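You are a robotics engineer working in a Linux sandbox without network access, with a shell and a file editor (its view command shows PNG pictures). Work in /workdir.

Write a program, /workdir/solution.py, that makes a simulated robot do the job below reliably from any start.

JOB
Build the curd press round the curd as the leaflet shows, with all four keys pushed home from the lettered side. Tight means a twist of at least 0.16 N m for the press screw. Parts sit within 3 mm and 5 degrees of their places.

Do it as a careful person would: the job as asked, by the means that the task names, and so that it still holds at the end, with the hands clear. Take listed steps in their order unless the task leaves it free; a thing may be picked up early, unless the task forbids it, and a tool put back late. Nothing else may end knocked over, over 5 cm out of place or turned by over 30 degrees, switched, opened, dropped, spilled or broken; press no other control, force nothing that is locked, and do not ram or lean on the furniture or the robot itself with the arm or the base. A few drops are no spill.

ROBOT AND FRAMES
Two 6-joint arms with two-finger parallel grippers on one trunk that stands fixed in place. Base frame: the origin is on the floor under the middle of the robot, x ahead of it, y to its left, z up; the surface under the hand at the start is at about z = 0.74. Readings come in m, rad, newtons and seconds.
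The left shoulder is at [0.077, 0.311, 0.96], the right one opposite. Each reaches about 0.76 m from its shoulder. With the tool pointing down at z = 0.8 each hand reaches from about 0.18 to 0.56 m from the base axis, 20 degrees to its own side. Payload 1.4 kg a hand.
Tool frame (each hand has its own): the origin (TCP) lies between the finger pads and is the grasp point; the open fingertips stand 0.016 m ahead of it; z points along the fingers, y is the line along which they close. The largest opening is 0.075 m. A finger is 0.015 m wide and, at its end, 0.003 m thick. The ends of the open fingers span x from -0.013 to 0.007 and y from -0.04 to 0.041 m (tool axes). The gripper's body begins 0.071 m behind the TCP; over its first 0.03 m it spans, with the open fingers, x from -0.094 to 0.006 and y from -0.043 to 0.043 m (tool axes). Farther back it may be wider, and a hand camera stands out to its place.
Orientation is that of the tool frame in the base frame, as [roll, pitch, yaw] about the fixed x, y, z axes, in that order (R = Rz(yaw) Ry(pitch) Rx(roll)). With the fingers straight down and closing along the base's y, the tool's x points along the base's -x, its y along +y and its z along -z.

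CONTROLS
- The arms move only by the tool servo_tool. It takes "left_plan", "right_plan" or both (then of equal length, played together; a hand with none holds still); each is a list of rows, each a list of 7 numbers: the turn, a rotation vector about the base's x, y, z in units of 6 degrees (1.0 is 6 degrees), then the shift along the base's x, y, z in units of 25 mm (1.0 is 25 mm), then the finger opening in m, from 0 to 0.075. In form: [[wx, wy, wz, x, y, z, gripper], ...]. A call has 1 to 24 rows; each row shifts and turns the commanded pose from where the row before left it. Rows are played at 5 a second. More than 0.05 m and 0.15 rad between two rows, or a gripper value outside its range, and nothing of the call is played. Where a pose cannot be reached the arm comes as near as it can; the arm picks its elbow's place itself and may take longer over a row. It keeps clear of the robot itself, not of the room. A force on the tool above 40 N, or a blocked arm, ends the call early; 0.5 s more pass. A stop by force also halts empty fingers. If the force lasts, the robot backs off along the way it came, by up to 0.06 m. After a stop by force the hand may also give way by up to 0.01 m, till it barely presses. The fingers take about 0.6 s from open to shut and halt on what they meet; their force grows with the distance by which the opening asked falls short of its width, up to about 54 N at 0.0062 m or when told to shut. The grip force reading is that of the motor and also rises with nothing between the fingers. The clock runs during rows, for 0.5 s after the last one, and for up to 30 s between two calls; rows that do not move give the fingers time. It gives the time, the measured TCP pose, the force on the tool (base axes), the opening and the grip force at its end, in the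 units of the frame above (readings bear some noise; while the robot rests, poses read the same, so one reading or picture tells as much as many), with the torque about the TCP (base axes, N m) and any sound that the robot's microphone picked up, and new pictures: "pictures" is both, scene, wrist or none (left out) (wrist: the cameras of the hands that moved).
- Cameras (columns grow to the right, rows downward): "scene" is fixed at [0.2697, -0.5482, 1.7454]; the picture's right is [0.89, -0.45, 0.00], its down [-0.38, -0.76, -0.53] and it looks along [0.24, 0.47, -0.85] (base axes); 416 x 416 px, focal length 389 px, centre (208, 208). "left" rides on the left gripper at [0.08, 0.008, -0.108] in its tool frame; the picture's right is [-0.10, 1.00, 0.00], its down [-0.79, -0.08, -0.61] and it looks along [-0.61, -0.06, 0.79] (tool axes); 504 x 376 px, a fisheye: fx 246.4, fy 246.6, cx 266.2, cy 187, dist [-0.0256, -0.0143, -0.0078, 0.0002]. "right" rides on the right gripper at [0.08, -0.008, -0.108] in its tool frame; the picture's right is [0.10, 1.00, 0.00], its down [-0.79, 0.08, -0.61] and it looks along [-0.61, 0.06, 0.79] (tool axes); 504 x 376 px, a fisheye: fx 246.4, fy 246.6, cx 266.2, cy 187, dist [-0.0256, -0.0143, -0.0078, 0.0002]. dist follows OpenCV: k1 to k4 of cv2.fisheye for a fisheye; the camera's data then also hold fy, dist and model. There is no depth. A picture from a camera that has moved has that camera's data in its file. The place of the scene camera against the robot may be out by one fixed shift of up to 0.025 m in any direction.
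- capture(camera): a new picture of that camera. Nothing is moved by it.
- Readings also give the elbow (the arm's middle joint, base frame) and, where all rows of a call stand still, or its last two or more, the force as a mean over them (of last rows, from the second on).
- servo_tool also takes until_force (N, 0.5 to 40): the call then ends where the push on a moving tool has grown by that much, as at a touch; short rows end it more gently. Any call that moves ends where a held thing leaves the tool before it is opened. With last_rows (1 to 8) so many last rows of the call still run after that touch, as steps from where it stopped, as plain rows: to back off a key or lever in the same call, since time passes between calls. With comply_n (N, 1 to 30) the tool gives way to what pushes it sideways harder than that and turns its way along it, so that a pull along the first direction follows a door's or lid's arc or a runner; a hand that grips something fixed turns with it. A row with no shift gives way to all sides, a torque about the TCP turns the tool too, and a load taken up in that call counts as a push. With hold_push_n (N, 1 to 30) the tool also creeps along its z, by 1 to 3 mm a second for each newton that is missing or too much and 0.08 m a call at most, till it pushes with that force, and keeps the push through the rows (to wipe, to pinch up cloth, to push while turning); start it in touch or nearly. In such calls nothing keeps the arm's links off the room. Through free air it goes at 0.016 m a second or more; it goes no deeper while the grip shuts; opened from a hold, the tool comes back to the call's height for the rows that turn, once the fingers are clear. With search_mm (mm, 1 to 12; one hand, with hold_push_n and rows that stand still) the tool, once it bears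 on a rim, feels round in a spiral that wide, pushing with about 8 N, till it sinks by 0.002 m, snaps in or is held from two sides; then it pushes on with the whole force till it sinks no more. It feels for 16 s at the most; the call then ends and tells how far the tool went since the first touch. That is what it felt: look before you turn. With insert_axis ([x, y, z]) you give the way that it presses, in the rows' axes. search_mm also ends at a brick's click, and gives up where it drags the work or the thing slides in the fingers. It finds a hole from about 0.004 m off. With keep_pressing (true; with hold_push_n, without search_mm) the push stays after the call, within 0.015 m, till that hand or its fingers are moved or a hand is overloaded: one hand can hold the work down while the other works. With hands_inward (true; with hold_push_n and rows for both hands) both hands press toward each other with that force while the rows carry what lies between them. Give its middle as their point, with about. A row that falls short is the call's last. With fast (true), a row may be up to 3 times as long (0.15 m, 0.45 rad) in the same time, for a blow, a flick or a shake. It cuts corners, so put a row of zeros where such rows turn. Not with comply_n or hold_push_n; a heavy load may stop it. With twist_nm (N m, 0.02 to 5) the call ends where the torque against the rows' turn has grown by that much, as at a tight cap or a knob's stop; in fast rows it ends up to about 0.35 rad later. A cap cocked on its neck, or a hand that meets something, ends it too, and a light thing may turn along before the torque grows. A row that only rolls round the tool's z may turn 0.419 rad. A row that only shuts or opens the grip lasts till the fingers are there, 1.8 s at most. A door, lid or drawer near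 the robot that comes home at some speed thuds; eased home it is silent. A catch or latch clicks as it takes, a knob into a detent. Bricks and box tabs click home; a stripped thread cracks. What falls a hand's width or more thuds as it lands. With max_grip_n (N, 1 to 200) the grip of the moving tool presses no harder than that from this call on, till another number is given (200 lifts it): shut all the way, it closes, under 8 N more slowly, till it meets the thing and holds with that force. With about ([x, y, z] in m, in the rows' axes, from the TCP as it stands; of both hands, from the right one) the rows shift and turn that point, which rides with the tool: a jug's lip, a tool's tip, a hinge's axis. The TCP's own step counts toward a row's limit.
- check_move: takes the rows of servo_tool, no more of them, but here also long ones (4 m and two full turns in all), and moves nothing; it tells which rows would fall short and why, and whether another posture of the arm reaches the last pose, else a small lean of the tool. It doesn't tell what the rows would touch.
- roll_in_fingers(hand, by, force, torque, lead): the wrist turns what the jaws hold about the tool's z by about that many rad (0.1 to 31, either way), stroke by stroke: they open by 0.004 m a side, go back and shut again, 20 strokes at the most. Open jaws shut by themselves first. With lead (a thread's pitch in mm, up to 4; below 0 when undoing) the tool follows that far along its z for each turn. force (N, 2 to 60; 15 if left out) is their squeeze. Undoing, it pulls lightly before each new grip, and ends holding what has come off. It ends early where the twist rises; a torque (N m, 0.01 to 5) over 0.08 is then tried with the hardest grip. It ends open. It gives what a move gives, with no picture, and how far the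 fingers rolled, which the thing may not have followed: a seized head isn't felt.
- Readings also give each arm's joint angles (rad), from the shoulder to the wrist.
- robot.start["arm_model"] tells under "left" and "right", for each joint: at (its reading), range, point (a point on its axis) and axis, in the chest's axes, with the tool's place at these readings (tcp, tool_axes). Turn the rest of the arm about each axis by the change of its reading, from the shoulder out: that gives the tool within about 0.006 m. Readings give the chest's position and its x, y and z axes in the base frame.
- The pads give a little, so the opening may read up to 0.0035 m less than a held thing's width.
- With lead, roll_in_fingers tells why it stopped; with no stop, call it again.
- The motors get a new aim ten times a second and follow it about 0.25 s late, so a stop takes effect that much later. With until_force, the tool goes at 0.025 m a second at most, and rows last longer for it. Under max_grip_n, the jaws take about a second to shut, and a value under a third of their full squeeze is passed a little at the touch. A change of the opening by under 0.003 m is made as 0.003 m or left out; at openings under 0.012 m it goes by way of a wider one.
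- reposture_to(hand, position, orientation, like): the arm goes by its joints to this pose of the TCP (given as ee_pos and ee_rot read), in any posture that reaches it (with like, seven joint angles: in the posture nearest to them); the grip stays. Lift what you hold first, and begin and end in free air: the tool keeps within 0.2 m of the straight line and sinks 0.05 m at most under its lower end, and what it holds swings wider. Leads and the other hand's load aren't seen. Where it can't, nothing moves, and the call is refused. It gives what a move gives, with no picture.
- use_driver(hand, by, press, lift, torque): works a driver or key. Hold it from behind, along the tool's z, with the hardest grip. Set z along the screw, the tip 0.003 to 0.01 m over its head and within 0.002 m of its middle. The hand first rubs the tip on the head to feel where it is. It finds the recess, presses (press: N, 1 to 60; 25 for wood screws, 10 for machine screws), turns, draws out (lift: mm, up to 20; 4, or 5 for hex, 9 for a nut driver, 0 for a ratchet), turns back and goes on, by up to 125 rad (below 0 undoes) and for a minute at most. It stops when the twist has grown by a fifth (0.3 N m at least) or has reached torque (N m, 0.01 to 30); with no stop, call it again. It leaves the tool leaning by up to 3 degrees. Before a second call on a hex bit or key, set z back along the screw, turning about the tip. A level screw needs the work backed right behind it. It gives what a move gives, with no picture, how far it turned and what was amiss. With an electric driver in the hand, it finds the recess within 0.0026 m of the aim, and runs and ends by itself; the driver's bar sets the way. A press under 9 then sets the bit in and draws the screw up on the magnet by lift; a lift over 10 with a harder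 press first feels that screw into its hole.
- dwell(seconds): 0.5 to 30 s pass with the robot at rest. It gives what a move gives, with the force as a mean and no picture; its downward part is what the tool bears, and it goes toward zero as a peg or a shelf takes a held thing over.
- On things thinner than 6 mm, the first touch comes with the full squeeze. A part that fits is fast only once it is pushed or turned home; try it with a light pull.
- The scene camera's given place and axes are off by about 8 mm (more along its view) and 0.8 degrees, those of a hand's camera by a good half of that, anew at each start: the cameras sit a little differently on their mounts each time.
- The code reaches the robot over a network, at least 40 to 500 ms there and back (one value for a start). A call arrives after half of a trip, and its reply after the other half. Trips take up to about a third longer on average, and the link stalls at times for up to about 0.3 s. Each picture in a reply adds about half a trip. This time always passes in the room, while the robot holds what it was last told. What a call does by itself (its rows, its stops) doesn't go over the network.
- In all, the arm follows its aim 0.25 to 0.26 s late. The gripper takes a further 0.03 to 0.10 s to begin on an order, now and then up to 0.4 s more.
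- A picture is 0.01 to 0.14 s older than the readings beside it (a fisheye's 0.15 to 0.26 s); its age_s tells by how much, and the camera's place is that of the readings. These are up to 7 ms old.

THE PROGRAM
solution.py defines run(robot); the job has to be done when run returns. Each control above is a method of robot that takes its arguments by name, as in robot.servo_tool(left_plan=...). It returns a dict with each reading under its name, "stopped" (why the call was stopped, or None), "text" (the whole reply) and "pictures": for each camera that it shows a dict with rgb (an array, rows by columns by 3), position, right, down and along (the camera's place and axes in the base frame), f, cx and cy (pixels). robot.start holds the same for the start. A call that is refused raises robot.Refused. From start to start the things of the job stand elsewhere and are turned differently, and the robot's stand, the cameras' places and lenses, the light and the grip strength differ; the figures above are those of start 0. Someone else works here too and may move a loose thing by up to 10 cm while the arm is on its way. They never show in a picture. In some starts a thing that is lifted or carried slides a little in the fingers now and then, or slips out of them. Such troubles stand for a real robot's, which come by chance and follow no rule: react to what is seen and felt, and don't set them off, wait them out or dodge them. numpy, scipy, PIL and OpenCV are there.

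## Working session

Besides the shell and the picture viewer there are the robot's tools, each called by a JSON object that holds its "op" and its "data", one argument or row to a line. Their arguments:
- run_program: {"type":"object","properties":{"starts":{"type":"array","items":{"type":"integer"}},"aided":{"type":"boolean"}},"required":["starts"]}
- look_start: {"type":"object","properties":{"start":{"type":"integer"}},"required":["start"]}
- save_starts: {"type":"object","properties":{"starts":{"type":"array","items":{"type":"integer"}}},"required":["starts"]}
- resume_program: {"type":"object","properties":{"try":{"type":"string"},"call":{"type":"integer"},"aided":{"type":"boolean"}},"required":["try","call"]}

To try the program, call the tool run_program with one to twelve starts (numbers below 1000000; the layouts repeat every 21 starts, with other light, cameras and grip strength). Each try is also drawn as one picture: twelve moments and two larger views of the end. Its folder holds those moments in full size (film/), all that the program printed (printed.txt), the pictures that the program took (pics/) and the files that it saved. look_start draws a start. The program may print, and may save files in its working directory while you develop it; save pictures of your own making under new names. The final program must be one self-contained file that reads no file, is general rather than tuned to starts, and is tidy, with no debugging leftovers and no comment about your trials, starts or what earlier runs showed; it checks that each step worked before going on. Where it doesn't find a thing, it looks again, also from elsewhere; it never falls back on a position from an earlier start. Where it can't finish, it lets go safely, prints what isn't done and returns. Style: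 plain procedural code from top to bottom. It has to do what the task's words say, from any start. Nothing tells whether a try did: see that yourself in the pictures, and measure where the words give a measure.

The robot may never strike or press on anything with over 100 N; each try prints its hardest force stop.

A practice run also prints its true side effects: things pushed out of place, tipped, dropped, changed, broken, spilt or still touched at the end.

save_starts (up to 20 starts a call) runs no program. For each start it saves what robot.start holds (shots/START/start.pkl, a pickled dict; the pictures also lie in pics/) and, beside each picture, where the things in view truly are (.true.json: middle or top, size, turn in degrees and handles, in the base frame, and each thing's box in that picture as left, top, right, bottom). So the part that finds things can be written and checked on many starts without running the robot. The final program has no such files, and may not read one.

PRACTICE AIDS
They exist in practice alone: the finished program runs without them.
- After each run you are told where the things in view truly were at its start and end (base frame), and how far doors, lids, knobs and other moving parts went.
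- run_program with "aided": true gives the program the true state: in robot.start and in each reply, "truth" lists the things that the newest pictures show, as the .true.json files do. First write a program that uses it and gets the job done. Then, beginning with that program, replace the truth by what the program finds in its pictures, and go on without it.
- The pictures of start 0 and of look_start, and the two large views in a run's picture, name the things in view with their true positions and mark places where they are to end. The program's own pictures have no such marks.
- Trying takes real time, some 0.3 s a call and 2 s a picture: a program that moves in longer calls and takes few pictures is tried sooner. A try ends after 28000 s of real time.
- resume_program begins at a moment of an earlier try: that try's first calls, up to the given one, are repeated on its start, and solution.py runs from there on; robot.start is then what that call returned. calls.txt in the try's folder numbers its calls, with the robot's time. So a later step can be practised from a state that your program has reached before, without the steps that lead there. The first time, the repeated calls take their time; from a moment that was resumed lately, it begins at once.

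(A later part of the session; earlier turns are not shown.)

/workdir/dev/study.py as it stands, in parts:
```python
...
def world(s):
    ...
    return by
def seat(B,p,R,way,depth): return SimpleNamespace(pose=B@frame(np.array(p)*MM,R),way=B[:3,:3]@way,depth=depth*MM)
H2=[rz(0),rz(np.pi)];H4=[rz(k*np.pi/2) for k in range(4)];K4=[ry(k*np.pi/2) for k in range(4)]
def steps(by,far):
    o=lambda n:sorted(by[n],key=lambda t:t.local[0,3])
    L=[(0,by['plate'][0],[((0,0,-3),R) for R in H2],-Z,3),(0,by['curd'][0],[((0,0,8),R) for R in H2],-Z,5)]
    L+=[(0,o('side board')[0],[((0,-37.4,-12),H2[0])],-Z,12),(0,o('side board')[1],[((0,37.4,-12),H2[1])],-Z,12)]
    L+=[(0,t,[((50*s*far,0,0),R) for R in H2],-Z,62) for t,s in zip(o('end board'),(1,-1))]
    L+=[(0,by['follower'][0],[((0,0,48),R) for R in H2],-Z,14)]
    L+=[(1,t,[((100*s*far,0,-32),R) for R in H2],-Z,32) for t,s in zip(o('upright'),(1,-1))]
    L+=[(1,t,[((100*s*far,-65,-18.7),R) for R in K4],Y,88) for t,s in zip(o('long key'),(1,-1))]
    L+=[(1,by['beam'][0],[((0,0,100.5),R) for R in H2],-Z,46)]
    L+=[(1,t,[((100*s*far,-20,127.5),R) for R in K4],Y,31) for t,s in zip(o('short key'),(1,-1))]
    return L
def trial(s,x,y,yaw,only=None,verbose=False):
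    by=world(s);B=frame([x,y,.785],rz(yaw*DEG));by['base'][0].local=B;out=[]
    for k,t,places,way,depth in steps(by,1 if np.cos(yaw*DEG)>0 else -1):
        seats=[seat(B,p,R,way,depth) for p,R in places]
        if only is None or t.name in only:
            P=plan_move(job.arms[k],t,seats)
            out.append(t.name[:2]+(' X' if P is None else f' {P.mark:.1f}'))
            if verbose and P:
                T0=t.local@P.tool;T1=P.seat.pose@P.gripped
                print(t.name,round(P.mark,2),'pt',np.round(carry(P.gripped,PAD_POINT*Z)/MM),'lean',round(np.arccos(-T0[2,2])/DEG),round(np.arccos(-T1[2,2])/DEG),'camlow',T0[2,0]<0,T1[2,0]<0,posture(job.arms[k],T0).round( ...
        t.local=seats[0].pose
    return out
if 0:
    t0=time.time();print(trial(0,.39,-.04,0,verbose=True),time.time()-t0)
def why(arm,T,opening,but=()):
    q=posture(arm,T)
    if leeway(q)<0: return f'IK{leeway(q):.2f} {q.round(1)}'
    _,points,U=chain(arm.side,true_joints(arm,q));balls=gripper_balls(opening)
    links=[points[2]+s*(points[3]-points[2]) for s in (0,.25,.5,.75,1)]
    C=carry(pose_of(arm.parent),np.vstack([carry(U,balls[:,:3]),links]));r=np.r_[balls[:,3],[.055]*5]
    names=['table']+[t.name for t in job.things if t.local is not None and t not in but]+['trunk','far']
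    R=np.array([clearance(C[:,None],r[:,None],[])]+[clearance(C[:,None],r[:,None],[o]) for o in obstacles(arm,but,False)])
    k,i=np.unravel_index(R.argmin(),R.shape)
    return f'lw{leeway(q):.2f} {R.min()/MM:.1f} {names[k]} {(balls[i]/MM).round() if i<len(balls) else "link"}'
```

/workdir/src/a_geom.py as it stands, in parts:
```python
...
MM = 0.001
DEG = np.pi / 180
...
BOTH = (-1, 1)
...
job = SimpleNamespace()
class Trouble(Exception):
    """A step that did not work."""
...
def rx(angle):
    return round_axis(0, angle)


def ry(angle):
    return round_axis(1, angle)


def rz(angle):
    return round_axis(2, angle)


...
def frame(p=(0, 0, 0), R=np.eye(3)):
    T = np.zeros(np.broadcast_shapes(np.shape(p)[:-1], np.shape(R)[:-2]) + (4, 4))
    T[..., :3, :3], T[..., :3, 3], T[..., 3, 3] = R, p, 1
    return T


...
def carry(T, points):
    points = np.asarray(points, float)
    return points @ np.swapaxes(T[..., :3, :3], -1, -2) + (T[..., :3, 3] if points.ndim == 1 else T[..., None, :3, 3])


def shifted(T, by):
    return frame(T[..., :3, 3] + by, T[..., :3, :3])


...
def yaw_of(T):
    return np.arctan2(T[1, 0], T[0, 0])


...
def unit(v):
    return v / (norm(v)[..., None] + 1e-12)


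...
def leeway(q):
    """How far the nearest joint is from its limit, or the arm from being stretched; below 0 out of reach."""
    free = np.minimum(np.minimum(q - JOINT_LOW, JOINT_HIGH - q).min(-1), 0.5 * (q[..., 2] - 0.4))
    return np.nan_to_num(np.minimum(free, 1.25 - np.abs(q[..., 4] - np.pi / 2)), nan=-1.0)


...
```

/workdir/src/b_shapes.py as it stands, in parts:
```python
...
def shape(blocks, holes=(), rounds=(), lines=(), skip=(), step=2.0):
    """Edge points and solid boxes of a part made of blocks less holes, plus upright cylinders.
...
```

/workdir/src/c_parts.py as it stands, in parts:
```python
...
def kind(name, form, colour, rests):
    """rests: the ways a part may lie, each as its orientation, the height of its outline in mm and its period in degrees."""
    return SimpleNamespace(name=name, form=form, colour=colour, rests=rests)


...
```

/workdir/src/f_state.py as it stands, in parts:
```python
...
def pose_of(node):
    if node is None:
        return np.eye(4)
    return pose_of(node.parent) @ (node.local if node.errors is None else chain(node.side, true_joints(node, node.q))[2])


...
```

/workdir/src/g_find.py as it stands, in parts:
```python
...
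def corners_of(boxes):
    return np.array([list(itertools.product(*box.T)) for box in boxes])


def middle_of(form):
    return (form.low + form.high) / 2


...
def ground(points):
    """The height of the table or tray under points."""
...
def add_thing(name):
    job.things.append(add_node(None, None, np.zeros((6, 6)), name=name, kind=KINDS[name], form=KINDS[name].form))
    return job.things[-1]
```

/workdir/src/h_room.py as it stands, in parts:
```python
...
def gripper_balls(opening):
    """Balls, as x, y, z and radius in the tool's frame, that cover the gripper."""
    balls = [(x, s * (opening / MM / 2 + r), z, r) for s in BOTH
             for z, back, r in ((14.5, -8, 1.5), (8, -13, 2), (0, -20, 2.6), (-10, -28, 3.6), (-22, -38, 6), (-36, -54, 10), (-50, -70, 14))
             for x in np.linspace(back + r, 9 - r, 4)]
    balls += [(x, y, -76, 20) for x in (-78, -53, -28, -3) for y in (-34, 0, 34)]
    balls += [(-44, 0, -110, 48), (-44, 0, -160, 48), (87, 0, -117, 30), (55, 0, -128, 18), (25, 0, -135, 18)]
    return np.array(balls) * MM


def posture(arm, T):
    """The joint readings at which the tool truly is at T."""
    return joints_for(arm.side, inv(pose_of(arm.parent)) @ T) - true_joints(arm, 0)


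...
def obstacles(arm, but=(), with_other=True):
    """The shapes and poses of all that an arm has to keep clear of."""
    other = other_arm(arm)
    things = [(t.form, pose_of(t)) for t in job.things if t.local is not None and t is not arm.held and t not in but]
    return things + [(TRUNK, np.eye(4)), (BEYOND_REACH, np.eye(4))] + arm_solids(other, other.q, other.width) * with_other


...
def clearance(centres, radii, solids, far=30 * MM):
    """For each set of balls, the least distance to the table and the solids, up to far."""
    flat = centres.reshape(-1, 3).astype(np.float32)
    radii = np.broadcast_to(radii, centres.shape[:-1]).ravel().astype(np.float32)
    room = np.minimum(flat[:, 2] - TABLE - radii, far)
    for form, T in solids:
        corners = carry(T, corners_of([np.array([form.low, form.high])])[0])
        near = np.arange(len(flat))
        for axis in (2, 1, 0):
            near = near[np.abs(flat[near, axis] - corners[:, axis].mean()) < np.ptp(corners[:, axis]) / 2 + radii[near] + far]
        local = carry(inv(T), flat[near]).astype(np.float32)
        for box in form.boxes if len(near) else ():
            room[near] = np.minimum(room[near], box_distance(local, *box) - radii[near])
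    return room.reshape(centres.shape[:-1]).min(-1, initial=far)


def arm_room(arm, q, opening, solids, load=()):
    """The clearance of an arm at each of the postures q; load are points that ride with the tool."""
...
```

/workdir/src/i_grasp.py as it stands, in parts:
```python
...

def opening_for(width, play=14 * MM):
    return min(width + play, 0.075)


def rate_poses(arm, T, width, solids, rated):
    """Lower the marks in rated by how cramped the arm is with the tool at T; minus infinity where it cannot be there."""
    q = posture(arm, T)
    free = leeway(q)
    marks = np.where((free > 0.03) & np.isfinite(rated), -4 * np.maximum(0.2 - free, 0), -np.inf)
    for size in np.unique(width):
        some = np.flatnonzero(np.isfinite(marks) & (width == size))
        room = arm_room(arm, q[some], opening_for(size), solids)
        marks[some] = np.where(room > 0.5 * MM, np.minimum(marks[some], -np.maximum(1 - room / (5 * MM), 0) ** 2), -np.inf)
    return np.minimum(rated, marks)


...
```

```bash
cd /workdir; python3 - <<'E'
s=open('src/h_room.py').read()
s=s.replace("(-10, -28, 3.6), (-22, -38, 6), (-36, -54, 10), (-50, -70, 14))","(-10, -28, 3.2), (-22, -38, 5), (-36, -54, 8), (-50, -70, 11.5))")
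s=s.replace("(87, 0, -117, 30)","(87, 0, -117, 28)")
open('src/h_room.py','w').write(s)
s=open('src/i_grasp.py').read()
s=s.replace("play=14 * MM","play=9 * MM").replace("room > 0.5 * MM","room > -1 * MM")
open('src/i_grasp.py','w').write(s)
E
cat > dev/x2.py <<'E'
exec(open('/workdir/dev/study.py').read())
s=int(sys.argv[1])
only=['side board','end board','upright','long key','short key','beam']
for x in (.41,.44,.47):
 for y in (-.06,0,.06):
  for yaw in (-60,-45,-30,-15,0):
    print(x,y,yaw,' '.join(trial(s,x,y,yaw,only)),flush=True)
E
python3 dev/x2.py 0 > tmp/o0.txt & python3 - <<'E'
exec(open('/workdir/dev/study.py').read())
for s in range(20):
    by=world(s);L,R=[t.local for t in job.trays];B=by['base'][0].local
    f=lambda T,p:carry(T,np.array(p)*MM)[:2].round(3)
    print(s,'L',f(L,[-138,-146,0]),f(L,[138,-146,0]),'R',f(R,[-141,144,0]),f(R,[141,144,0]),'base',B[:2,3].round(3),round(yaw_of(B)/DEG))
E
wait; cat tmp/o0.txt
```

```text
0 L [0.308 0.188] [0.584 0.203] R [ 0.303 -0.129] [ 0.583 -0.163] base [ 0.459 -0.004] -20
1 L [0.341 0.24 ] [0.617 0.24 ] R [ 0.365 -0.081] [ 0.639 -0.145] base [0.503 0.082] 44
2 L [0.343 0.125] [0.618 0.101] R [ 0.38  -0.233] [ 0.658 -0.277] base [ 0.47  -0.054] 27
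3 L [0.341 0.19 ] [0.617 0.19 ] R [ 0.37  -0.156] [ 0.65 -0.19] base [0.533 0.044] 18
4 L [0.365 0.138] [0.641 0.142] R [ 0.354 -0.187] [ 0.636 -0.196] base [ 0.512 -0.022] -85
5 L [0.332 0.106] [0.608 0.092] R [ 0.345 -0.187] [ 0.623 -0.231] base [ 0.508 -0.048] 14
6 L [0.341 0.09 ] [0.617 0.09 ] R [ 0.367 -0.243] [ 0.647 -0.272] base [ 0.572 -0.02 ] 7
7 L [0.286 0.209] [0.562 0.199] R [ 0.279 -0.117] [ 0.561 -0.126] base [0.428 0.044] 32
8 L [0.301 0.136] [0.577 0.151] R [ 0.305 -0.194] [ 0.587 -0.189] base [ 0.451 -0.022] -91
9 L [0.341 0.14 ] [0.617 0.14 ] R [ 0.337 -0.198] [ 0.618 -0.213] base [ 0.445 -0.009] -11
10 L [0.341 0.14 ] [0.617 0.14 ] R [ 0.344 -0.176] [ 0.625 -0.191] base [ 0.501 -0.039] -15
11 L [0.341 0.09 ] [0.617 0.09 ] R [ 0.372 -0.207] [ 0.646 -0.275] base [ 0.433 -0.081] -164
12 L [0.258 0.216] [0.533 0.188] R [ 0.278 -0.154] [ 0.56  -0.145] base [0.523 0.059] -165
13 L [0.291 0.19 ] [0.567 0.19 ] R [ 0.289 -0.13 ] [ 0.571 -0.13 ] base [0.522 0.031] 103
14 L [0.342 0.186] [0.617 0.205] R [ 0.339 -0.13 ] [ 0.621 -0.13 ] base [0.476 0.005] 168
15 L [0.342 0.148] [0.618 0.158] R [ 0.311 -0.225] [ 0.589 -0.176] base [ 0.509 -0.06 ] 6
16 L [0.294 0.144] [0.57  0.148] R [ 0.274 -0.167] [ 0.556 -0.162] base [ 0.474 -0.01 ] -89
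17 L [0.367 0.081] [0.643 0.091] R [ 0.348 -0.247] [ 0.63  -0.256] base [ 0.497 -0.082] -29
18 L [0.38  0.235] [0.656 0.235] R [ 0.398 -0.084] [ 0.678 -0.118] base [0.516 0.077] 37
19 L [0.292 0.139] [0.568 0.135] R [ 0.272 -0.212] [ 0.552 -0.173] base [ 0.441 -0.048] 22
0.41 -0.06 -60 si -0.5 si -0.6 en X en -0.4 up -0.4 up -2.4 lo X lo X be -0.5 sh -0.2 sh -0.2
0.41 -0.06 -45 si -0.5 si -0.6 en X en -0.4 up -0.4 up -0.9 lo X lo X be -0.3 sh -0.5 sh -0.2
0.41 -0.06 -30 si -0.6 si -0.6 en X en -0.4 up -0.4 up -0.3 lo X lo X be -0.1 sh -1.4 sh -0.2
0.41 -0.06 -15 si -0.7 si -0.6 en -0.9 en -0.5 up -0.4 up -0.4 lo X lo X be -0.1 sh X sh -0.1
0.41 -0.06 0 si -0.7 si -0.6 en -0.9 en -0.5 up -0.4 up X lo X lo X be -0.1 sh X sh -0.1
0.41 0 -60 si -0.4 si -0.6 en -0.7 en -0.3 up -2.0 up -2.4 lo X lo X be -0.8 sh -0.5 sh -0.4
0.41 0 -45 si -0.4 si -0.6 en X en -0.3 up -0.4 up -2.4 lo X lo X be -1.9 sh -1.3 sh -0.2
0.41 0 -30 si -0.4 si -0.6 en X en -0.3 up -0.4 up -0.3 lo X lo X be -0.3 sh -1.9 sh -0.2
0.41 0 -15 si -0.5 si -0.6 en -0.6 en -0.3 up -0.4 up -0.4 lo X lo X be -0.3 sh X sh -0.2
0.41 0 0 si -0.5 si -0.6 en -0.7 en -0.4 up -0.4 up -0.9 lo X lo X be -0.2 sh X sh -0.2
0.41 0.06 -60 si -0.3 si -0.6 en -0.4 en -0.3 up -1.6 up -2.4 lo X lo X be -2.0 sh -1.3 sh X
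0.41 0.06 -45 si -0.3 si -0.6 en -0.5 en -0.3 up X up -2.5 lo X lo X be X sh -1.8 sh -1.2
0.41 0.06 -30 si -0.3 si -0.6 en -0.6 en -0.3 up -0.4 up -2.2 lo X lo X be -2.0 sh X sh -0.2
0.41 0.06 -15 si -0.4 si -0.6 en -0.4 en -0.3 up -0.4 up -0.4 lo X lo X be -0.4 sh X sh -0.2
0.41 0.06 0 si -0.4 si -0.6 en -0.5 en -0.3 up -0.4 up -0.7 lo X lo X be -0.5 sh X sh -0.2
0.44 -0.06 -60 si -0.6 si -0.7 en X en -0.4 up -0.4 up -2.4 lo X lo X be -1.8 sh -0.5 sh -0.2
0.44 -0.06 -45 si -0.6 si -0.6 en X en -0.6 up -0.4 up -0.9 lo X lo X be -0.5 sh -1.3 sh -0.2
0.44 -0.06 -30 si -0.7 si -0.6 en X en -0.5 up -0.4 up -0.2 lo X lo X be -0.2 sh X sh -0.2
0.44 -0.06 -15 si -0.7 si -0.6 en X en -0.6 up -0.4 up -0.3 lo X lo X be -0.2 sh X sh -0.2
0.44 -0.06 0 si -1.1 si -0.6 en -1.0 en -0.6 up -0.4 up -0.5 lo X lo X be -0.2 sh X sh -0.1
0.44 0 -60 si -0.4 si -0.6 en -0.9 en -0.4 up X up -2.4 lo X lo X be X sh -1.3 sh -0.8
0.44 0 -45 si -0.5 si -0.6 en X en -0.3 up -0.4 up X lo X lo X be X sh -1.7 sh -0.2
0.44 0 -30 si -0.5 si -0.6 en X en -0.3 up -0.4 up -0.3 lo X lo X be -0.5 sh X sh -0.2
0.44 0 -15 si -0.5 si -0.6 en -0.9 en -0.4 up -0.4 up -0.3 lo X lo X be -0.3 sh X sh -0.2
0.44 0 0 si -0.6 si -0.6 en -0.8 en -0.4 up -0.4 up -0.8 lo X lo X be -0.3 sh X sh -0.2
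0.44 0.06 -60 si -0.4 si -0.6 en -0.5 en -0.3 up X up -2.4 lo X lo X be X sh -1.7 sh X
0.44 0.06 -45 si -0.4 si -0.6 en -0.9 en -0.3 up X up X lo X lo X be X sh X sh X
0.44 0.06 -30 si -0.4 si -0.6 en X en -0.3 up -0.8 up X lo X lo X be X sh X sh -0.6
0.44 0.06 -15 si -0.4 si -0.6 en -0.6 en -0.3 up -0.4 up -0.3 lo X lo X be -0.6 sh X sh -0.2
0.44 0.06 0 si -0.4 si -0.6 en -0.5 en -0.3 up -0.4 up -0.9 lo X lo X be -0.6 sh X sh -0.2
0.47 -0.06 -60 si -0.7 si -0.8 en X en -0.5 up -0.6 up -2.4 lo X lo X be X sh -1.3 sh -0.2
0.47 -0.06 -45 si -0.7 si -0.7 en X en X up -0.4 up -0.9 lo X lo X be -0.7 sh X sh -0.2
0.47 -0.06 -30 si -0.7 si -0.7 en X en -0.7 up -0.4 up -0.2 lo X lo X be -0.4 sh X sh -0.2
0.47 -0.06 -15 si -1.1 si -0.7 en X en -0.5 up -0.4 up -0.2 lo X lo X be -0.3 sh X sh -0.2
0.47 -0.06 0 si -1.3 si -0.7 en -1.1 en -0.7 up -0.4 up -0.2 lo X lo X be -0.2 sh X sh -0.2
0.47 0 -60 si -0.5 si -0.7 en X en -0.4 up X up -2.4 lo X lo X be X sh -1.6 sh X
0.47 0 -45 si -0.5 si -0.6 en X en -0.4 up -0.7 up X lo X lo X be X sh X sh -0.5
0.47 0 -30 si -0.6 si -0.6 en X en -0.4 up -0.4 up -0.2 lo X lo X be -0.8 sh X sh -0.2
0.47 0 -15 si -0.6 si -0.6 en X en -0.4 up -0.4 up -0.2 lo X lo X be -0.5 sh X sh -0.2
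0.47 0 0 si -0.7 si -0.6 en -0.9 en -0.5 up -0.4 up -0.2 lo X lo X be -0.5 sh X sh -0.2
0.47 0.06 -60 si -0.4 si -0.6 en -0.6 en -0.4 up X up X lo X lo X be X sh X sh X
0.47 0.06 -45 si -0.4 si -0.6 en X en -0.3 up X up X lo X lo X be X sh X sh X
0.47 0.06 -30 si -0.5 si -0.6 en X en -0.3 up X up X lo X lo X be X sh X sh X
0.47 0.06 -15 si -0.5 si -0.6 en -2.3 en -0.3 up -0.8 up -0.2 lo X lo X be -0.9 sh X sh -0.6
0.47 0.06 0 si -0.5 si -0.6 en -0.6 en -0.4 up -0.4 up -0.2 lo X lo X be -0.7 sh X sh -0.5
```

```bash
cd /workdir
cat > src/i_grasp.py <<'E'


# ---------------------------------------------------------------- choosing a grasp

PAD_POINT = 10 * MM


def pinches(points, axes, width, leans=range(-48, 49, 6), skews=(0,), cost=0.0):
    """Tool poses in a part's frame that close along the axes at the points (x, y, z in mm, and a cost), at many leans.

    A skewed tool comes at the part askew, and the part rights itself between the closing fingers.
    """
    axis, point, flip, lean, skew = map(np.array, zip(*itertools.product(axes, points, BOTH, leans, skews)))
    closing, down = axis * flip[:, None], np.where(np.abs(axis[:, 2:]) > 0.9, Y, -Z)
    R = np.stack([np.cross(closing, down), closing, down], -1) @ ry(lean * DEG)
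    tool, gripped = (frame(point[:, :3] * MM, axes) @ frame(-PAD_POINT * Z) for axes in (R @ rx(skew * DEG), R))
    return tool, gripped, np.full(len(R), width * MM), cost + point[:, 3] + np.abs(skew) / 15


def grasp_table(*groups):
    tool, gripped, width, cost = map(np.concatenate, zip(*groups))
    return SimpleNamespace(tool=tool, gripped=gripped, width=width, cost=cost)


def some_of(table, rows):
    return SimpleNamespace(**{name: column[rows] for name, column in vars(table).items()})


ALL_ROUND = rz(np.arange(12) * np.pi / 12) @ Y
SKEWS = (0, -10, 10, -20, 20)
STEEP = range(-78, 79, 6)
KEY_GRASPS = grasp_table(pinches([(0, y, z, abs(y + 11) / 20 + (z - 2) / 10) for y in (-11, -15, -19) for z in (2, 4, 6)], [X], 16, STEEP))
GRASPS = {
    "base": grasp_table(pinches([(x, 0, -4, abs(x) / 15) for x in (0, -12, 12)], [Y], 60.4, skews=(0, -8, 8))),
    "plate": grasp_table(pinches([(x, 0, z, abs(x) / 40 + (z - 10) / 8) for x in (0, -15, 15, -30, 30) for z in (10, 12, 14)], [Y], 57, skews=SKEWS)),
    "curd": grasp_table(pinches([(x, 0, z, abs(x) / 12 + (z - 20) / 20) for x in (0, -8, 8) for z in (20, 28)], [Y], 54, skews=SKEWS)),
    "side board": grasp_table(pinches([(x, 0, z, abs(x) / 40 + (z - 68) / 8) for x in (0, -20, 20) for z in (68, 70, 72)], [Y], 14, skews=SKEWS)),
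    "end board": grasp_table(pinches([(0, y, z, abs(y) / 20 + (z - 56) / 8) for y in (0, -10, 10) for z in (56, 58, 60)], [X], 10, skews=SKEWS)),
    "follower": grasp_table(pinches([(0, 0, 22, 0), (0, 0, 26, 0.3)], ALL_ROUND, 32)),
    "pad": grasp_table(pinches([(0, 0, z, (z - 15) / 6) for z in (15, 17, 19)], ALL_ROUND, 18, STEEP)),
    "upright": grasp_table(pinches([(0, 0, z, abs(z - 100) / 100) for z in (70, 85, 100, 115, 125)], [Y], 26, range(-90, 91, 3))),
    "long key": KEY_GRASPS,
    "short key": KEY_GRASPS,
    "beam": grasp_table(pinches([(x, 0, 11, abs(x) / 40) for x in (0, -20, 20, -40, 40)], [Y], 40, skews=SKEWS)),
    "screw": grasp_table(pinches([(0, 0, 57, 0)], [Y], 13), pinches([(0, 0, 55, 0)], [X], 55.5, STEEP, cost=0.2))}


def opening_for(width):
    return min(width + 9 * MM, 0.075)


def rate_poses(arm, T, width, solids, rated):
    """Lower the marks in rated by how cramped the arm is with the tool at T; minus infinity where it cannot be there."""
    live = np.isfinite(rated)
    marks = np.full(rated.shape, -np.inf)
    for size in np.unique(width):
        some = live & (width == size)
        q = posture(arm, T[some])
        free = leeway(q)
        room = np.full(len(q), -1.0)
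        room[free > 0.03] = arm_room(arm, q[free > 0.03], opening_for(size), solids)
        marks[some] = np.where(room > -1 * MM, -np.maximum(5 * np.maximum(0.2 - free, 0), np.maximum(1 - room / (5 * MM), 0) ** 2), -np.inf)
    return np.minimum(rated, marks)


def ways_out(T):
    """Three directions in which the hand may leave a pose: backward, slanting and upward."""
    return np.array([unit(-T[..., :3, 2] * (1 - share) + Z * share) for share in (0, 0.5, 1)])


def rate_visit(arm, T, width, solids, rated):
    """Rate tool poses that the open hand has to get to or leave, for each of its ways out."""
    rated = rate_poses(arm, T, width, solids, rated)
    marks = np.array([rated - 0.02 * i for i in range(3)])
    for (i, way), distance in itertools.product(enumerate(ways_out(T)), (15 * MM, 45 * MM)):
        marks[i] = rate_poses(arm, shifted(T, way * distance), width, solids, marks[i])
    return marks


def rate_pick(arm, table, T, solids, way=Z):
    """Marks for taking a thing that lies at T with each grasp, and drawing it out along way."""
    tools = T @ table.tool
    marks = rate_poses(arm, shifted(T @ table.gripped, 25 * MM * way), table.width, [], np.where(tools[..., 2, 2] < -0.3, 0.0, -np.inf))
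    return rate_visit(arm, tools, table.width, solids, marks) - table.cost / 2 - 0.3 * (1 + tools[..., 2, 2])


def rate_place(arm, table, T, solids, way=-Z, depth=5 * MM):
    """Marks for bringing a thing to T along way with each grasp, and leaving it there."""
    tools = T @ table.gripped
    marks = np.zeros(tools.shape[:-2])
    for back in (depth + 15 * MM, depth / 2):
        marks = rate_poses(arm, shifted(tools, -way * back), table.width, solids, marks)
    return rate_visit(arm, tools, table.width, solids, marks) - table.cost / 2 - 0.3 * (1 + tools[..., 2, 2])


def seat_on(on, place, R, way=-Z, depth=5, lead=(0, 0), final=True):
    """A place for a part on another (None: the room), in mm: how it is turned, and the way and depth that it goes in."""
    return SimpleNamespace(on=on, local=frame(np.array(place) * MM, R), way=way, depth=depth * MM, lead=np.array(lead) * MM, final=final)


def seat_pose(seat):
    return pose_of(seat.on) @ seat.local


def seat_way(seat):
    return pose_of(seat.on)[:3, :3] @ seat.way


def rate_seat(arm, table, seat, solids):
    return rate_place(arm, table, seat_pose(seat), solids, seat_way(seat), seat.depth)


def free_spots(thing, solids):
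    """Poses in which a thing could be put down on the level, clear of everything else."""
    form, spots = thing.form, []
    rng = np.random.default_rng(0)
    for R, _, period in thing.kind.rests:
        corners = corners_of(form.boxes).reshape(-1, 3) @ R.T
        if form is not SCREW or R is not FLAT:
            places = rng.uniform([0.34, -0.45, 0], [0.56, 0.45, 0], (600, 3)) - corners[:, 2].min() * Z
            spots.append(frame(places, rz(rng.uniform(0, 2 * np.pi, 600)) @ R))
    spots = np.concatenate(spots)
    points = carry(spots, form.points[::max(1, len(form.points) // 60)])
    heights = np.array([ground((points + 6 * MM * way).reshape(-1, 3)).reshape(points.shape[:2]) for way in (X, -X, Y, -Y)])
    level = (np.ptp(heights, axis=(0, 2)) == 0) & (points[..., 0].min(1) > 0.3)
    lifts = heights[0, :, :1] * Z
    clear = clearance(points + lifts[:, None] + 14 * MM * Z, 0, solids) > 12 * MM
    return shifted(spots, lifts)[level & clear][:120]


def plan_move(thing, seats):
    """The best arm and grasp to take a thing to one of the seats, or else to a free spot from which that can be done."""
    table, solids = GRASPS[thing.name], obstacles(job.arms[0], [thing], with_other=False)
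    out = -seat_way(thing.seat) if thing.seat else Z
    picks = [rate_pick(arm, table, pose_of(thing), solids, out).max(0) for arm in job.arms]
    places = [np.array([rate_seat(arm, table, seat, solids).max(0) for seat in seats]) for arm in job.arms]
    options = []
    for arm, pick, place in zip(job.arms, picks, places):
        k, row = np.unravel_index((pick + place).argmax(), place.shape)
        options.append((pick[row] + place[k, row], arm, row, seats[k]))
    if max(option[0] for option in options) < -1.3:
        spots = free_spots(thing, solids)
        onward = np.full(len(spots), -np.inf)
        for arm, place in zip(job.arms, places):
            rows = best_rows(place.max(0))
            onward = np.maximum(onward, (rate_pick(arm, some_of(table, rows), spots[:, None], solids).max(0) + place.max(0)[rows]).max(1, initial=-np.inf))
        for arm, pick in zip(job.arms, picks):
            rows = best_rows(pick)
            marks = rate_place(arm, some_of(table, rows), spots[:, None], solids).max(0) + pick[rows] + np.maximum(onward, -6)[:, None] - 0.5
            if marks.size:
                k, i = np.unravel_index(marks.argmax(), marks.shape)
                options.append((marks[k, i], arm, rows[i], seat_on(None, spots[k, :3, 3] / MM, spots[k, :3, :3], final=False)))
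    mark, arm, row, seat = max(options, key=lambda option: option[0])
    if not np.isfinite(mark):
        raise Trouble(f"no hand can take the {thing.name}")
    return SimpleNamespace(mark=mark, arm=arm, grasp=some_of(table, [row]), seat=seat)


def best_rows(marks, count=30):
    """The best few grasps, and a spread of the others that are possible."""
    order = np.argsort(-marks)[:np.isfinite(marks).sum()]
    return np.unique(np.r_[order[:count // 2], order[:len(order) // 2 + 1:max(1, len(order) // count)]])
E
python3 - <<'E'
s=open('/workdir/src/h_room.py').read()
s=s.replace('''    flat = centres.reshape(-1, 3).astype(np.float32)
''','''    flat = centres.reshape(-1, 3).astype(np.float32)
''')
open('/workdir/src/h_room.py','w').write(s)
s=open('/workdir/src/g_find.py').read()
s=s.replace("form=KINDS[name].form))","form=KINDS[name].form, seat=None))")
open('/workdir/src/g_find.py','w').write(s)
s=open('/workdir/dev/study.py').read()
a=s.index('def seat(');b=s.index('def why')
s=s[:a]+'''H2=[rz(0),rz(np.pi)];H4=[rz(k*np.pi/2) for k in range(4)];K4=[ry(k*np.pi/2) for k in range(4)]
def steps(by):
    o=lambda n:sorted(by[n],key=lambda t:t.local[0,3]) if n in by else []
    L=[(by['plate'][0],[((0,0,-3),R) for R in H2],-Z,3),(by['curd'][0],[((0,0,8),R) for R in H2],-Z,5)]
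    L+=[(o('side board')[0],[((0,-37.4,-12),H2[0])],-Z,12),(o('side board')[1],[((0,37.4,-12),H2[1])],-Z,12)]
    L+=[(t,[((50*s,0,0),R) for R in H2],-Z,62) for t,s in zip(o('end board'),(1,-1))]
    L+=[(by['follower'][0],[((0,0,48),R) for R in H2],-Z,14)]
    L+=[(t,[((0,0,71),rz(a)) for a in np.arange(0,6.28,np.pi/2)],-Z,8) for t in o('pad')]
    L+=[(t,[((100*s,0,-32),R) for R in H2],-Z,32) for t,s in zip(o('upright'),(1,-1))]
    for t,s in zip(o('long key'),(1,-1)):
        L+=[(t,[((100*s,-65-30,-18.7),R) for R in K4],Y,58),(t,[((100*s,-65,-18.7),R) for R in K4],Y,15)]
    L+=[(by['beam'][0],[((0,0,100.5),R) for R in H2],-Z,46)]
    L+=[(t,[((100*s,-20,127.5),R) for R in K4],Y,31) for t,s in zip(o('short key'),(1,-1))]
    return L
def trial(s,x,y,yaw,only=None,verbose=False):
    by=world(s);base=by['base'][0];out=[]
    for dy in sorted(np.arange(-.1,.1,.005),key=abs):
        B=frame([x,y+dy,.785],rz(yaw*DEG))
        if clearance(carry(B,BASE.points[::5])[None]+.005*Z,0,[(t.form,t.local) for t in job.things if t is not base],.03)[0]>.0049 and clearance(carry(B,BASE.points[::5])[None]+.02*Z,0,[(t.form,shifted(t.local,.015*Z)) for t in job.things if t is not base],.03)[0]>.015: break
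    base.local=B;out.append(f'y{B[1,3]:.3f}')
    for t,places,way,depth in steps(by):
        seats=[seat_on(base,p,R,way,depth) for p,R in places]
        msg=t.name[:2]
        for _ in range(3*(only is None or t.name in only)):
            try: P=plan_move(t,seats)
            except Trouble: msg+='X';break
            msg+=f'{P.arm.name[0].upper()}{abs(P.mark):.1f}'
            if verbose:
                T0=t.local@P.grasp.tool[0];T1=seat_pose(P.seat)@P.grasp.gripped[0]
                print(t.name,round(P.mark,2),'pt',np.round(carry(P.grasp.gripped[0],PAD_POINT*Z)/MM),'lean',round(np.arccos(-T0[2,2])/DEG),round(np.arccos(-T1[2,2])/DEG),'camlow',T0[2,0]<0,T1[2,0]<0,T1[:3,3],posture(P.arm,T1).round(2))
            t.local=seat_pose(P.seat)
            if P.seat.final: break
        else: msg+='!'
        if only is None or t.name in only: out.append(msg)
        if msg[-1] in 'X!': t.local=seat_pose(seats[0])
        t.seat=seats[0]
    return out
'''+s[b:]
open('/workdir/dev/study.py','w').write(s)
E
cat > dev/x2.py <<'E'
exec(open('/workdir/dev/study.py').read())
x,y,yaw=map(float,sys.argv[1:4])
for s in map(int,sys.argv[4:]):
    t0=time.time();print(s,' '.join(trial(s,x,y,yaw,verbose=len(sys.argv)==5)),round(time.time()-t0),flush=True)
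E
python3 dev/x2.py .42 0 -15 0
```

```text
plate -0.21 pt [ 0.  0. 10.] lean 6 6 camlow True True [0.419 0.    0.802] [0.67 0.99 1.07 0.99 1.6  0.41]
curd -0.0 pt [ 0.  0. 20.] lean 6 6 camlow True True [0.419 0.    0.823] [0.67 0.97 1.03 1.06 1.6  0.41]
side board -0.51 pt [ 0.  0. 70.] lean 12 12 camlow True True [ 0.408 -0.036  0.853] [0.76 0.9  1.02 1.04 1.66 0.49]
side board -0.65 pt [ 0.  0. 72.] lean 18 18 camlow True True [0.427 0.037 0.855] [0.63 0.66 1.46 0.74 1.67 0.35]
end board -0.59 pt [ 0.  0. 58.] lean 18 18 camlow False False [ 0.469 -0.01   0.853] [0.47 0.95 1.05 1.08 1.25 1.79]
end board -0.36 pt [ 0.  0. 56.] lean 0 0 camlow False False [0.372 0.013 0.851] [ 0.83  0.76  1.3   1.09  1.56 -1.  ]
follower -0.0 pt [ 0.  0. 22.] lean 0 0 camlow False False [0.42  0.    0.865] [ 0.78  0.79  1.19  1.16  1.56 -1.83]
pad -0.52 pt [ 0.  0. 17.] lean 6 6 camlow False False [ 0.419 -0.001  0.883] [ 0.82  0.75  1.21  1.16  1.66 -1.8 ]
upright -0.38 pt [  0.   0. 115.] lean 39 51 camlow False True [ 0.509 -0.024  0.874] [0.71 0.69 1.5  0.36 2.26 0.75]
upright -0.34 pt [  0.   0. 100.] lean 42 48 camlow True False [0.316 0.028 0.86 ] [ 1.28  0.66  1.81  0.64  2.4  -1.61]
long key -0.27 pt [  0. -11.   4.] lean 12 12 camlow True True [ 0.489 -0.13   0.78 ] [ 0.39  0.9   1.33  0.79  1.4  -0.91]
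long key -0.33 pt [  0. -15.   2.] lean 36 36 camlow True True [ 0.494 -0.109  0.776] [ 0.3   0.78  1.65  0.35  1.04 -0.9 ]
long key -0.27 pt [  0. -11.   4.] lean 12 12 camlow True True [ 0.295 -0.079  0.78 ] [ 0.77  0.45  2.12  0.39  1.45 -0.53]
long key -0.33 pt [  0. -15.   2.] lean 36 36 camlow True True [ 0.301 -0.057  0.776] [ 0.68  0.35  2.43 -0.17  1.21 -0.52]
beam -0.34 pt [ 0.  0. 11.] lean 24 24 camlow True True [0.416 0.001 0.906] [0.75 0.67 1.23 1.02 1.91 0.97]
short key -1.04 pt [  0. -11.   2.] lean 0 0 camlow False False [ 0.537 -0.256  0.77 ] [ 0.18  1.03  1.16  0.97  1.56 -1.5 ]
short key -0.46 pt [  0. -11.   4.] lean 30 30 camlow True True [ 0.507 -0.061  0.925] [ 0.42  0.76  1.03  1.01  1.16 -0.81]
short key -0.2 pt [  0. -11.   2.] lean 6 6 camlow True True [ 0.315 -0.005  0.924] [ 0.88  0.54  1.35  1.16  1.51 -0.42]
0 y0.000 plL0.2 cuL0.0 siL0.5 siL0.6 enL0.6 enL0.4 foL0.0 paL0.5 upR0.4 upR0.3 loR0.3 loR0.3 loR0.3 loR0.3 beR0.3 shR1.0R0.5 shR0.2 13
```

```bash
cd /workdir; python3 dev/x2.py .42 0 -15 1 2 3 4 5 6 7 8 9 > tmp/o1.txt 2>&1 & python3 dev/x2.py .42 0 -15 10 11 12 13 14 15 16 17 18 19 > tmp/o2.txt 2>&1; wait; cat tmp/o1.txt tmp/o2.txt
```

```text
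1 y0.000 plL0.2 cuL0.0 siL0.9 siL2.4L0.4 enL0.6 enX foL0.0 paL1.0 upR0.4 upR0.3 loR0.5 loR0.9 loR0.3 loR0.3 beR0.3 shR0.5 shR0.2 15
2 y0.000 plL0.2 cuL0.0 siL0.9 siX enL0.6 enX foL0.0 paL1.0 upR0.4 upR0.8 loR0.3 loR0.3 loR0.3 loR0.3 beX shR0.5 shR0.2 15
3 y0.000 plL0.2 cuL0.0 siL0.6 siX enL0.6 enX foL0.0 paL2.4 upR0.4 upR0.3 loR0.6 loR0.3 loR0.3 loR0.3 beX shR0.5 shR0.2 17
4 y0.000 plL0.2 cuL0.0 siL0.9 siX enL0.6 enX foL0.0 paL0.5 upR0.4 upR0.4 loR0.3 loR0.3 loR0.3 loR0.3 beX shR0.5 shR0.2 15
5 y-0.010 plL0.7 cuL0.0 siL0.5 siX enL0.6 enX foL0.0 paL0.5 upR0.4 upR0.3 loR0.3 loR0.3 loR0.3 loR0.3 beX shR0.5 shR0.2 16
6 y-0.015 plL0.1 cuL0.0 siL0.5 siX enL0.7 enL2.3L0.4 foL0.0 paX upR0.4 upR1.1 loR0.3 loR0.3 loR0.3 loR0.3 beX shR0.4 shR0.2 17
7 y0.000 plL0.3 cuL0.0 siL0.5 siL0.5 enL0.6 enL0.4 foL0.0 paL0.7 upR0.4 upR0.3 loR0.9R0.3 loR0.3 loR0.9R0.3 loR0.3 beR0.3 shR1.0R0.5 shR0.2 23
8 y0.000 plL0.2 cuL0.0 siL0.5 siL0.4 enL0.6 enL0.4 foL0.0 paL0.5 upR0.4 upR0.4 loR0.3 loR0.3 loR0.3 loR0.3 beR0.3 shR0.7 shR0.2 18
9 y0.000 plL0.6 cuL0.0 siL0.5 siX enL0.6 enX foL0.0 paL0.5 upR0.4 upR0.4 loR0.3 loR0.3 loR0.3 loR0.3 beX shR0.5 shR0.2 18
10 y0.000 plL0.2 cuL0.0 siL0.5 siX enL0.6 enX foL0.2 paL0.5 upR0.4 upR0.3 loR0.3 loR0.3 loR0.3 loR0.3 beX shR0.5 shR0.2 15
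11 y-0.015 plL0.2 cuL0.0 siL0.5 siX enL0.7 enL2.3L0.4 foL0.0 paX upR0.4 upR0.3 loR0.3 loR0.3 loR0.3 loR0.3 beX shR0.4 shR0.2 16
12 y0.000 plL0.2 cuL0.4 siL0.7 siL0.4 enL0.6 enL0.4 foL0.0 paX upR0.4 upR0.3 loR0.9R0.3 loR0.3 loR0.9R0.3 loR0.3 beR0.3 shR1.0R0.5 shR0.2 19
13 y0.000 plL0.2 cuL0.0 siL0.5 siL0.5 enL0.6 enL0.4 foL0.0 paL0.5 upR0.4 upR0.3 loR0.3 loR0.3 loR0.3 loR0.3 beR0.3 shR1.0R0.5 shR0.2 16
14 y0.000 plL0.2 cuL0.0 siL0.5 siX enL0.6 enL2.6 foL0.0 paX upR0.4 upR0.3 loR0.3 loR0.3 loR0.3 loR0.3 beX shR0.5 shR0.2 15
15 y0.000 plL0.2 cuL0.0 siL0.5 siX enL0.6 enL2.7 foL0.0 paL0.5 upR0.8 upR1.2 loR0.3 loR0.3 loR0.3 loR0.3 beR0.3 shR0.5 shR0.2 16
16 y0.000 plL0.2 cuL0.0 siL0.5 siL0.4 enL0.6 enL0.4 foL0.0 paL0.5 upR0.4 upR0.4 loR0.9R0.3 loR0.3 loR0.9R0.3 loR0.3 beR0.3 shR1.0R0.5 shR0.2 24
17 y-0.020 plL0.2 cuL0.0 siL0.8 siX enL0.7 enX foL0.0 paL0.6 upR6.5R6.5R6.5! upR1.1 loR0.3 loR0.3 loR0.3 loR0.3 beR0.2 shR0.4 shR0.2 22
18 y0.015 plL0.1 cuL0.0 siL1.3L0.4 siX enL2.2 enX foL0.0 paL0.5 upR0.4 upR0.3 loR0.6 loR1.2 loR0.3 loR0.3 beX shR0.5 shR0.2 19
19 y0.000 plL0.2 cuL0.0 siL0.5 siL0.4 enL0.6 enL0.4 foL0.0 paL0.5 upR0.4 upR1.0 loR0.9R0.3 loR0.3 loR0.6 loR0.3 beR0.3 shR1.0R0.5 shR0.2 19
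```

```bash
cd /workdir; python3 - <<'E'
s=open('/workdir/src/i_grasp.py').read()
s=s.replace('''skews=(0,), cost=0.0):''','''skews=(0,), top=1000, cost=0.0):''')
s=s.replace('''    return tool, gripped, np.full(len(R), width * MM), cost + point[:, 3] + np.abs(skew) / 15
''','''    bite = top - (carry(tool, [[0, s * width * MM / 2, 16 * MM] for s in BOTH])[..., 2] / MM).max(1)
    cost = cost + point[:, 3] + np.abs(skew) / 15 + np.maximum(8 - bite, 0) / 8
    return tuple(column[bite > 3] for column in (tool, gripped, np.full(len(R), width * MM), cost))
''')
s=s.replace("SKEWS = (0, -10, 10, -20, 20)","SKEWS = range(-24, 25, 6)")
s=s.replace('''abs(x) / 40 + (z - 10) / 8) for x in (0, -15, 15, -30, 30) for z in (10, 12, 14)], [Y], 57, skews=SKEWS)''','''abs(x) / 40) for x in (0, -15, 15, -30, 30) for z in (9, 10.5, 12)], [Y], 57, skews=SKEWS, top=11)''')
s=s.replace('''[Y], 54, skews=SKEWS)''','''[Y], 54, skews=SKEWS, top=40)''')
s=s.replace('''abs(x) / 40 + (z - 68) / 8) for x in (0, -20, 20) for z in (68, 70, 72)], [Y], 14, skews=SKEWS)''','''abs(x) / 50 + abs(z - 68) / 30) for x in (0, -25, 25) for z in (64, 68, 70, 72)], [Y], 14, skews=SKEWS, top=74)''')
s=s.replace('''abs(y) / 20 + (z - 56) / 8) for y in (0, -10, 10) for z in (56, 58, 60)], [X], 10, skews=SKEWS)''','''abs(y) / 25 + abs(z - 56) / 30) for y in (0, -12, 12) for z in (52, 56, 58, 60)], [X], 10, skews=SKEWS, top=62)''')
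s=s.replace('''pinches([(x, 0, 11, abs(x) / 40) for x in (0, -20, 20, -40, 40)], [Y], 40, skews=SKEWS)''','''pinches([(x, 0, z, abs(x) / 50 + (z - 11) / 40) for x in (0, -20, 20, -40, 40) for z in (11, 15, 19)], [Y], 40, skews=SKEWS, top=22)''')
s=s.replace("shifted(T @ table.gripped, 25 * MM * way)","shifted(tools, 25 * MM * way)")
open('/workdir/src/i_grasp.py','w').write(s)
E
sed -i 's/trial(s,x,y,yaw,verbose/trial(s,x,y,yaw,only=os.environ.get("ONLY") and os.environ["ONLY"].split(","),verbose/' dev/x2.py
export ONLY="plate,side board,end board,beam,pad"; python3 dev/x2.py .42 0 -15 1 2 3 4 5 6 9 > tmp/o1.txt 2>&1 & python3 dev/x2.py .42 0 -15 10 11 12 14 15 17 18 > tmp/o2.txt 2>&1; wait; cat tmp/o1.txt tmp/o2.txt; python3 - <<'E'
exec(open('/workdir/dev/study.py').read())
for s in range(20):
    by=world(s)
    f=lambda t:f'{carry(t.local,middle_of(t.form))[:2].round(2)} {round(yaw_of(t.local)/DEG)} t{t.tilt}'
    print(s,*[n[:2]+f(t) for n in ('plate','curd','follower','pad','beam') for t in by.get(n,[])])
E
```

```text
1 y0.000 plL0.3 siL0.7 siL1.2 enL0.4 enL0.8 paL1.0 beR0.2 14
2 y0.000 plL0.3 siL0.7 siL1.1 enL0.4 enL1.0 paL1.0 beR1.5 16
3 y0.000 plL0.3 siL0.5 siL1.0 enL0.4 enL0.7 paL2.4 beR0.8 18
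4 y0.000 plL0.3 siL0.7 siL1.2 enL0.4 enL1.1 paL0.5 beR0.8 15
5 y-0.010 plL0.9 siL0.2 siL1.0 enL0.4 enL0.7 paL0.5 beR2.9 12
6 y-0.015 plL0.3 siL0.2 siL0.9 enL0.4 enL0.8 paX beR1.3 11
9 y0.000 plL0.8 siL0.2 siL1.0 enL0.4 enL0.7 paL0.5 beR1.3 11
10 y0.000 plL0.3 siL0.2 siL1.0 enL0.4 enL0.7 paL0.5 beR0.6 14
11 y-0.015 plL0.3 siL0.2 siL0.9 enL0.4 enL0.8 paX beR0.6 15
12 y0.000 plL0.3 siL0.5 siL0.1 enL0.4 enL0.1 paX beR0.2 18
14 y0.000 plL0.3 siL0.2 siL0.8 enL0.4 enL0.7 paX beR2.3 14
15 y0.000 plL0.3 siL0.2 siL0.9 enL0.4 enL0.7 paL0.5 beR0.2 13
17 y-0.020 plL0.3 siL0.6 siL1.0 enL0.4 enL1.2 paL0.6 beR0.2 10
18 y0.015 plL0.2 siL1.0 siL1.6L0.1 enL0.8 enL1.3 paL0.5 beR1.5 13
0 pl[0.42 0.42] -87 t0 cu[0.32 0.46] 42 t0 fo[0.41 0.3 ] -87 t0 pa[0.35 0.25] -32 t0 be[ 0.55 -0.35] 68 t0
1 pl[0.47 0.47] -90 t0 cu[0.34 0.39] 3 t0 fo[0.42 0.27] 3 t0 pa[0.64 0.3 ] 61 t0 be[ 0.58 -0.28] -103 t0
2 pl[0.49 0.34] -95 t0 cu[0.37 0.37] 23 t0 fo[0.4  0.13] -25 t0 pa[0.63 0.11] 20 t0 be[ 0.61 -0.42] -99 t0
3 pl[0.47 0.42] -90 t0 cu[0.33 0.4 ] -85 t15 fo[0.45 0.19] 180 t0 pa[0.65 0.29] -91 t90 be[ 0.6  -0.33] -97 t0
4 pl[0.47 0.37] 4 t0 cu[0.36 0.36] -95 t0 fo[0.49 0.21] -66 t0 pa[0.4  0.17] -49 t0 be[ 0.6  -0.34] -92 t0
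5 pl[0.48 0.32] 73 t0 cu[0.38 0.33] -93 t0 fo[0.46 0.11] 89 t0 pa[0.37 0.15] 73 t0 be[ 0.6  -0.44] 81 t19
6 pl[0.48 0.38] 85 t12 cu[0.36 0.37] -144 t0 fo[0.44 0.11] -7 t0 pa[0.64 0.17] 90 t90 be[ 0.6  -0.41] -96 t0
7 pl[0.41 0.46] 25 t0 cu[0.3  0.49] 70 t0 fo[0.41 0.26] 164 t0 pa[0.58 0.3 ] 137 t0 be[ 0.53 -0.27] -92 t0
8 pl[0.42 0.37] -87 t0 cu[0.3  0.42] -75 t0 fo[0.42 0.25] -87 t0 pa[0.37 0.2 ] -3 t0 be[ 0.56 -0.33] -89 t0
9 pl[0.47 0.41] -114 t0 cu[0.34 0.38] -36 t0 fo[0.42 0.24] 79 t0 pa[0.5  0.33] -175 t0 be[ 0.6  -0.44] -96 t0
10 pl[0.44 0.38] -74 t0 cu[0.33 0.37] -95 t15 fo[0.64 0.15] 95 t11 pa[0.39 0.17] -148 t0 be[ 0.59 -0.33] -93 t0
11 pl[0.47 0.32] -90 t0 cu[0.35 0.39] 107 t10 fo[0.47 0.2 ] -90 t0 pa[0.64 0.27] 92 t90 be[ 0.58 -0.41] -104 t0
12 pl[0.41 0.43] -96 t0 cu[0.28 0.44] 13 t0 fo[0.31 0.33] -117 t0 pa[0.57 0.19] 85 t90 be[ 0.54 -0.29] -88 t0
13 pl[0.42 0.42] -90 t0 cu[0.32 0.46] -104 t0 fo[0.41 0.27] 127 t0 pa[0.33 0.21] -152 t0 be[ 0.54 -0.28] -90 t0
14 pl[0.45 0.42] -77 t0 cu[0.36 0.46] -87 t0 fo[0.44 0.29] 75 t0 pa[0.63 0.35] 101 t90 be[ 0.62 -0.37] 95 t18
15 pl[0.46 0.38] -88 t0 cu[0.36 0.4 ] -85 t0 fo[0.46 0.22] -43 t0 pa[0.38 0.3 ] -106 t0 be[ 0.58 -0.33] -80 t0
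16 pl[0.3  0.26] 156 t0 cu[0.32 0.4 ] 74 t0 fo[0.42 0.25] -89 t0 pa[0.41 0.17] -167 t0 be[ 0.56 -0.35] -99 t0
17 pl[0.45 0.37] -85 t0 cu[0.37 0.36] 6 t0 fo[0.49 0.19] -88 t0 pa[0.4  0.11] -8 t0 be[ 0.54 -0.5 ] 171 t0
18 pl[0.51 0.46] -90 t0 cu[0.38 0.36] -78 t0 fo[0.48 0.34] -3 t0 pa[0.52 0.26] -10 t0 be[ 0.63 -0.26] -97 t0
19 pl[0.42 0.37] -91 t0 cu[0.31 0.44] -53 t10 fo[0.41 0.28] 4 t0 pa[0.31 0.14] -77 t0 be[ 0.54 -0.32] -82 t0
```

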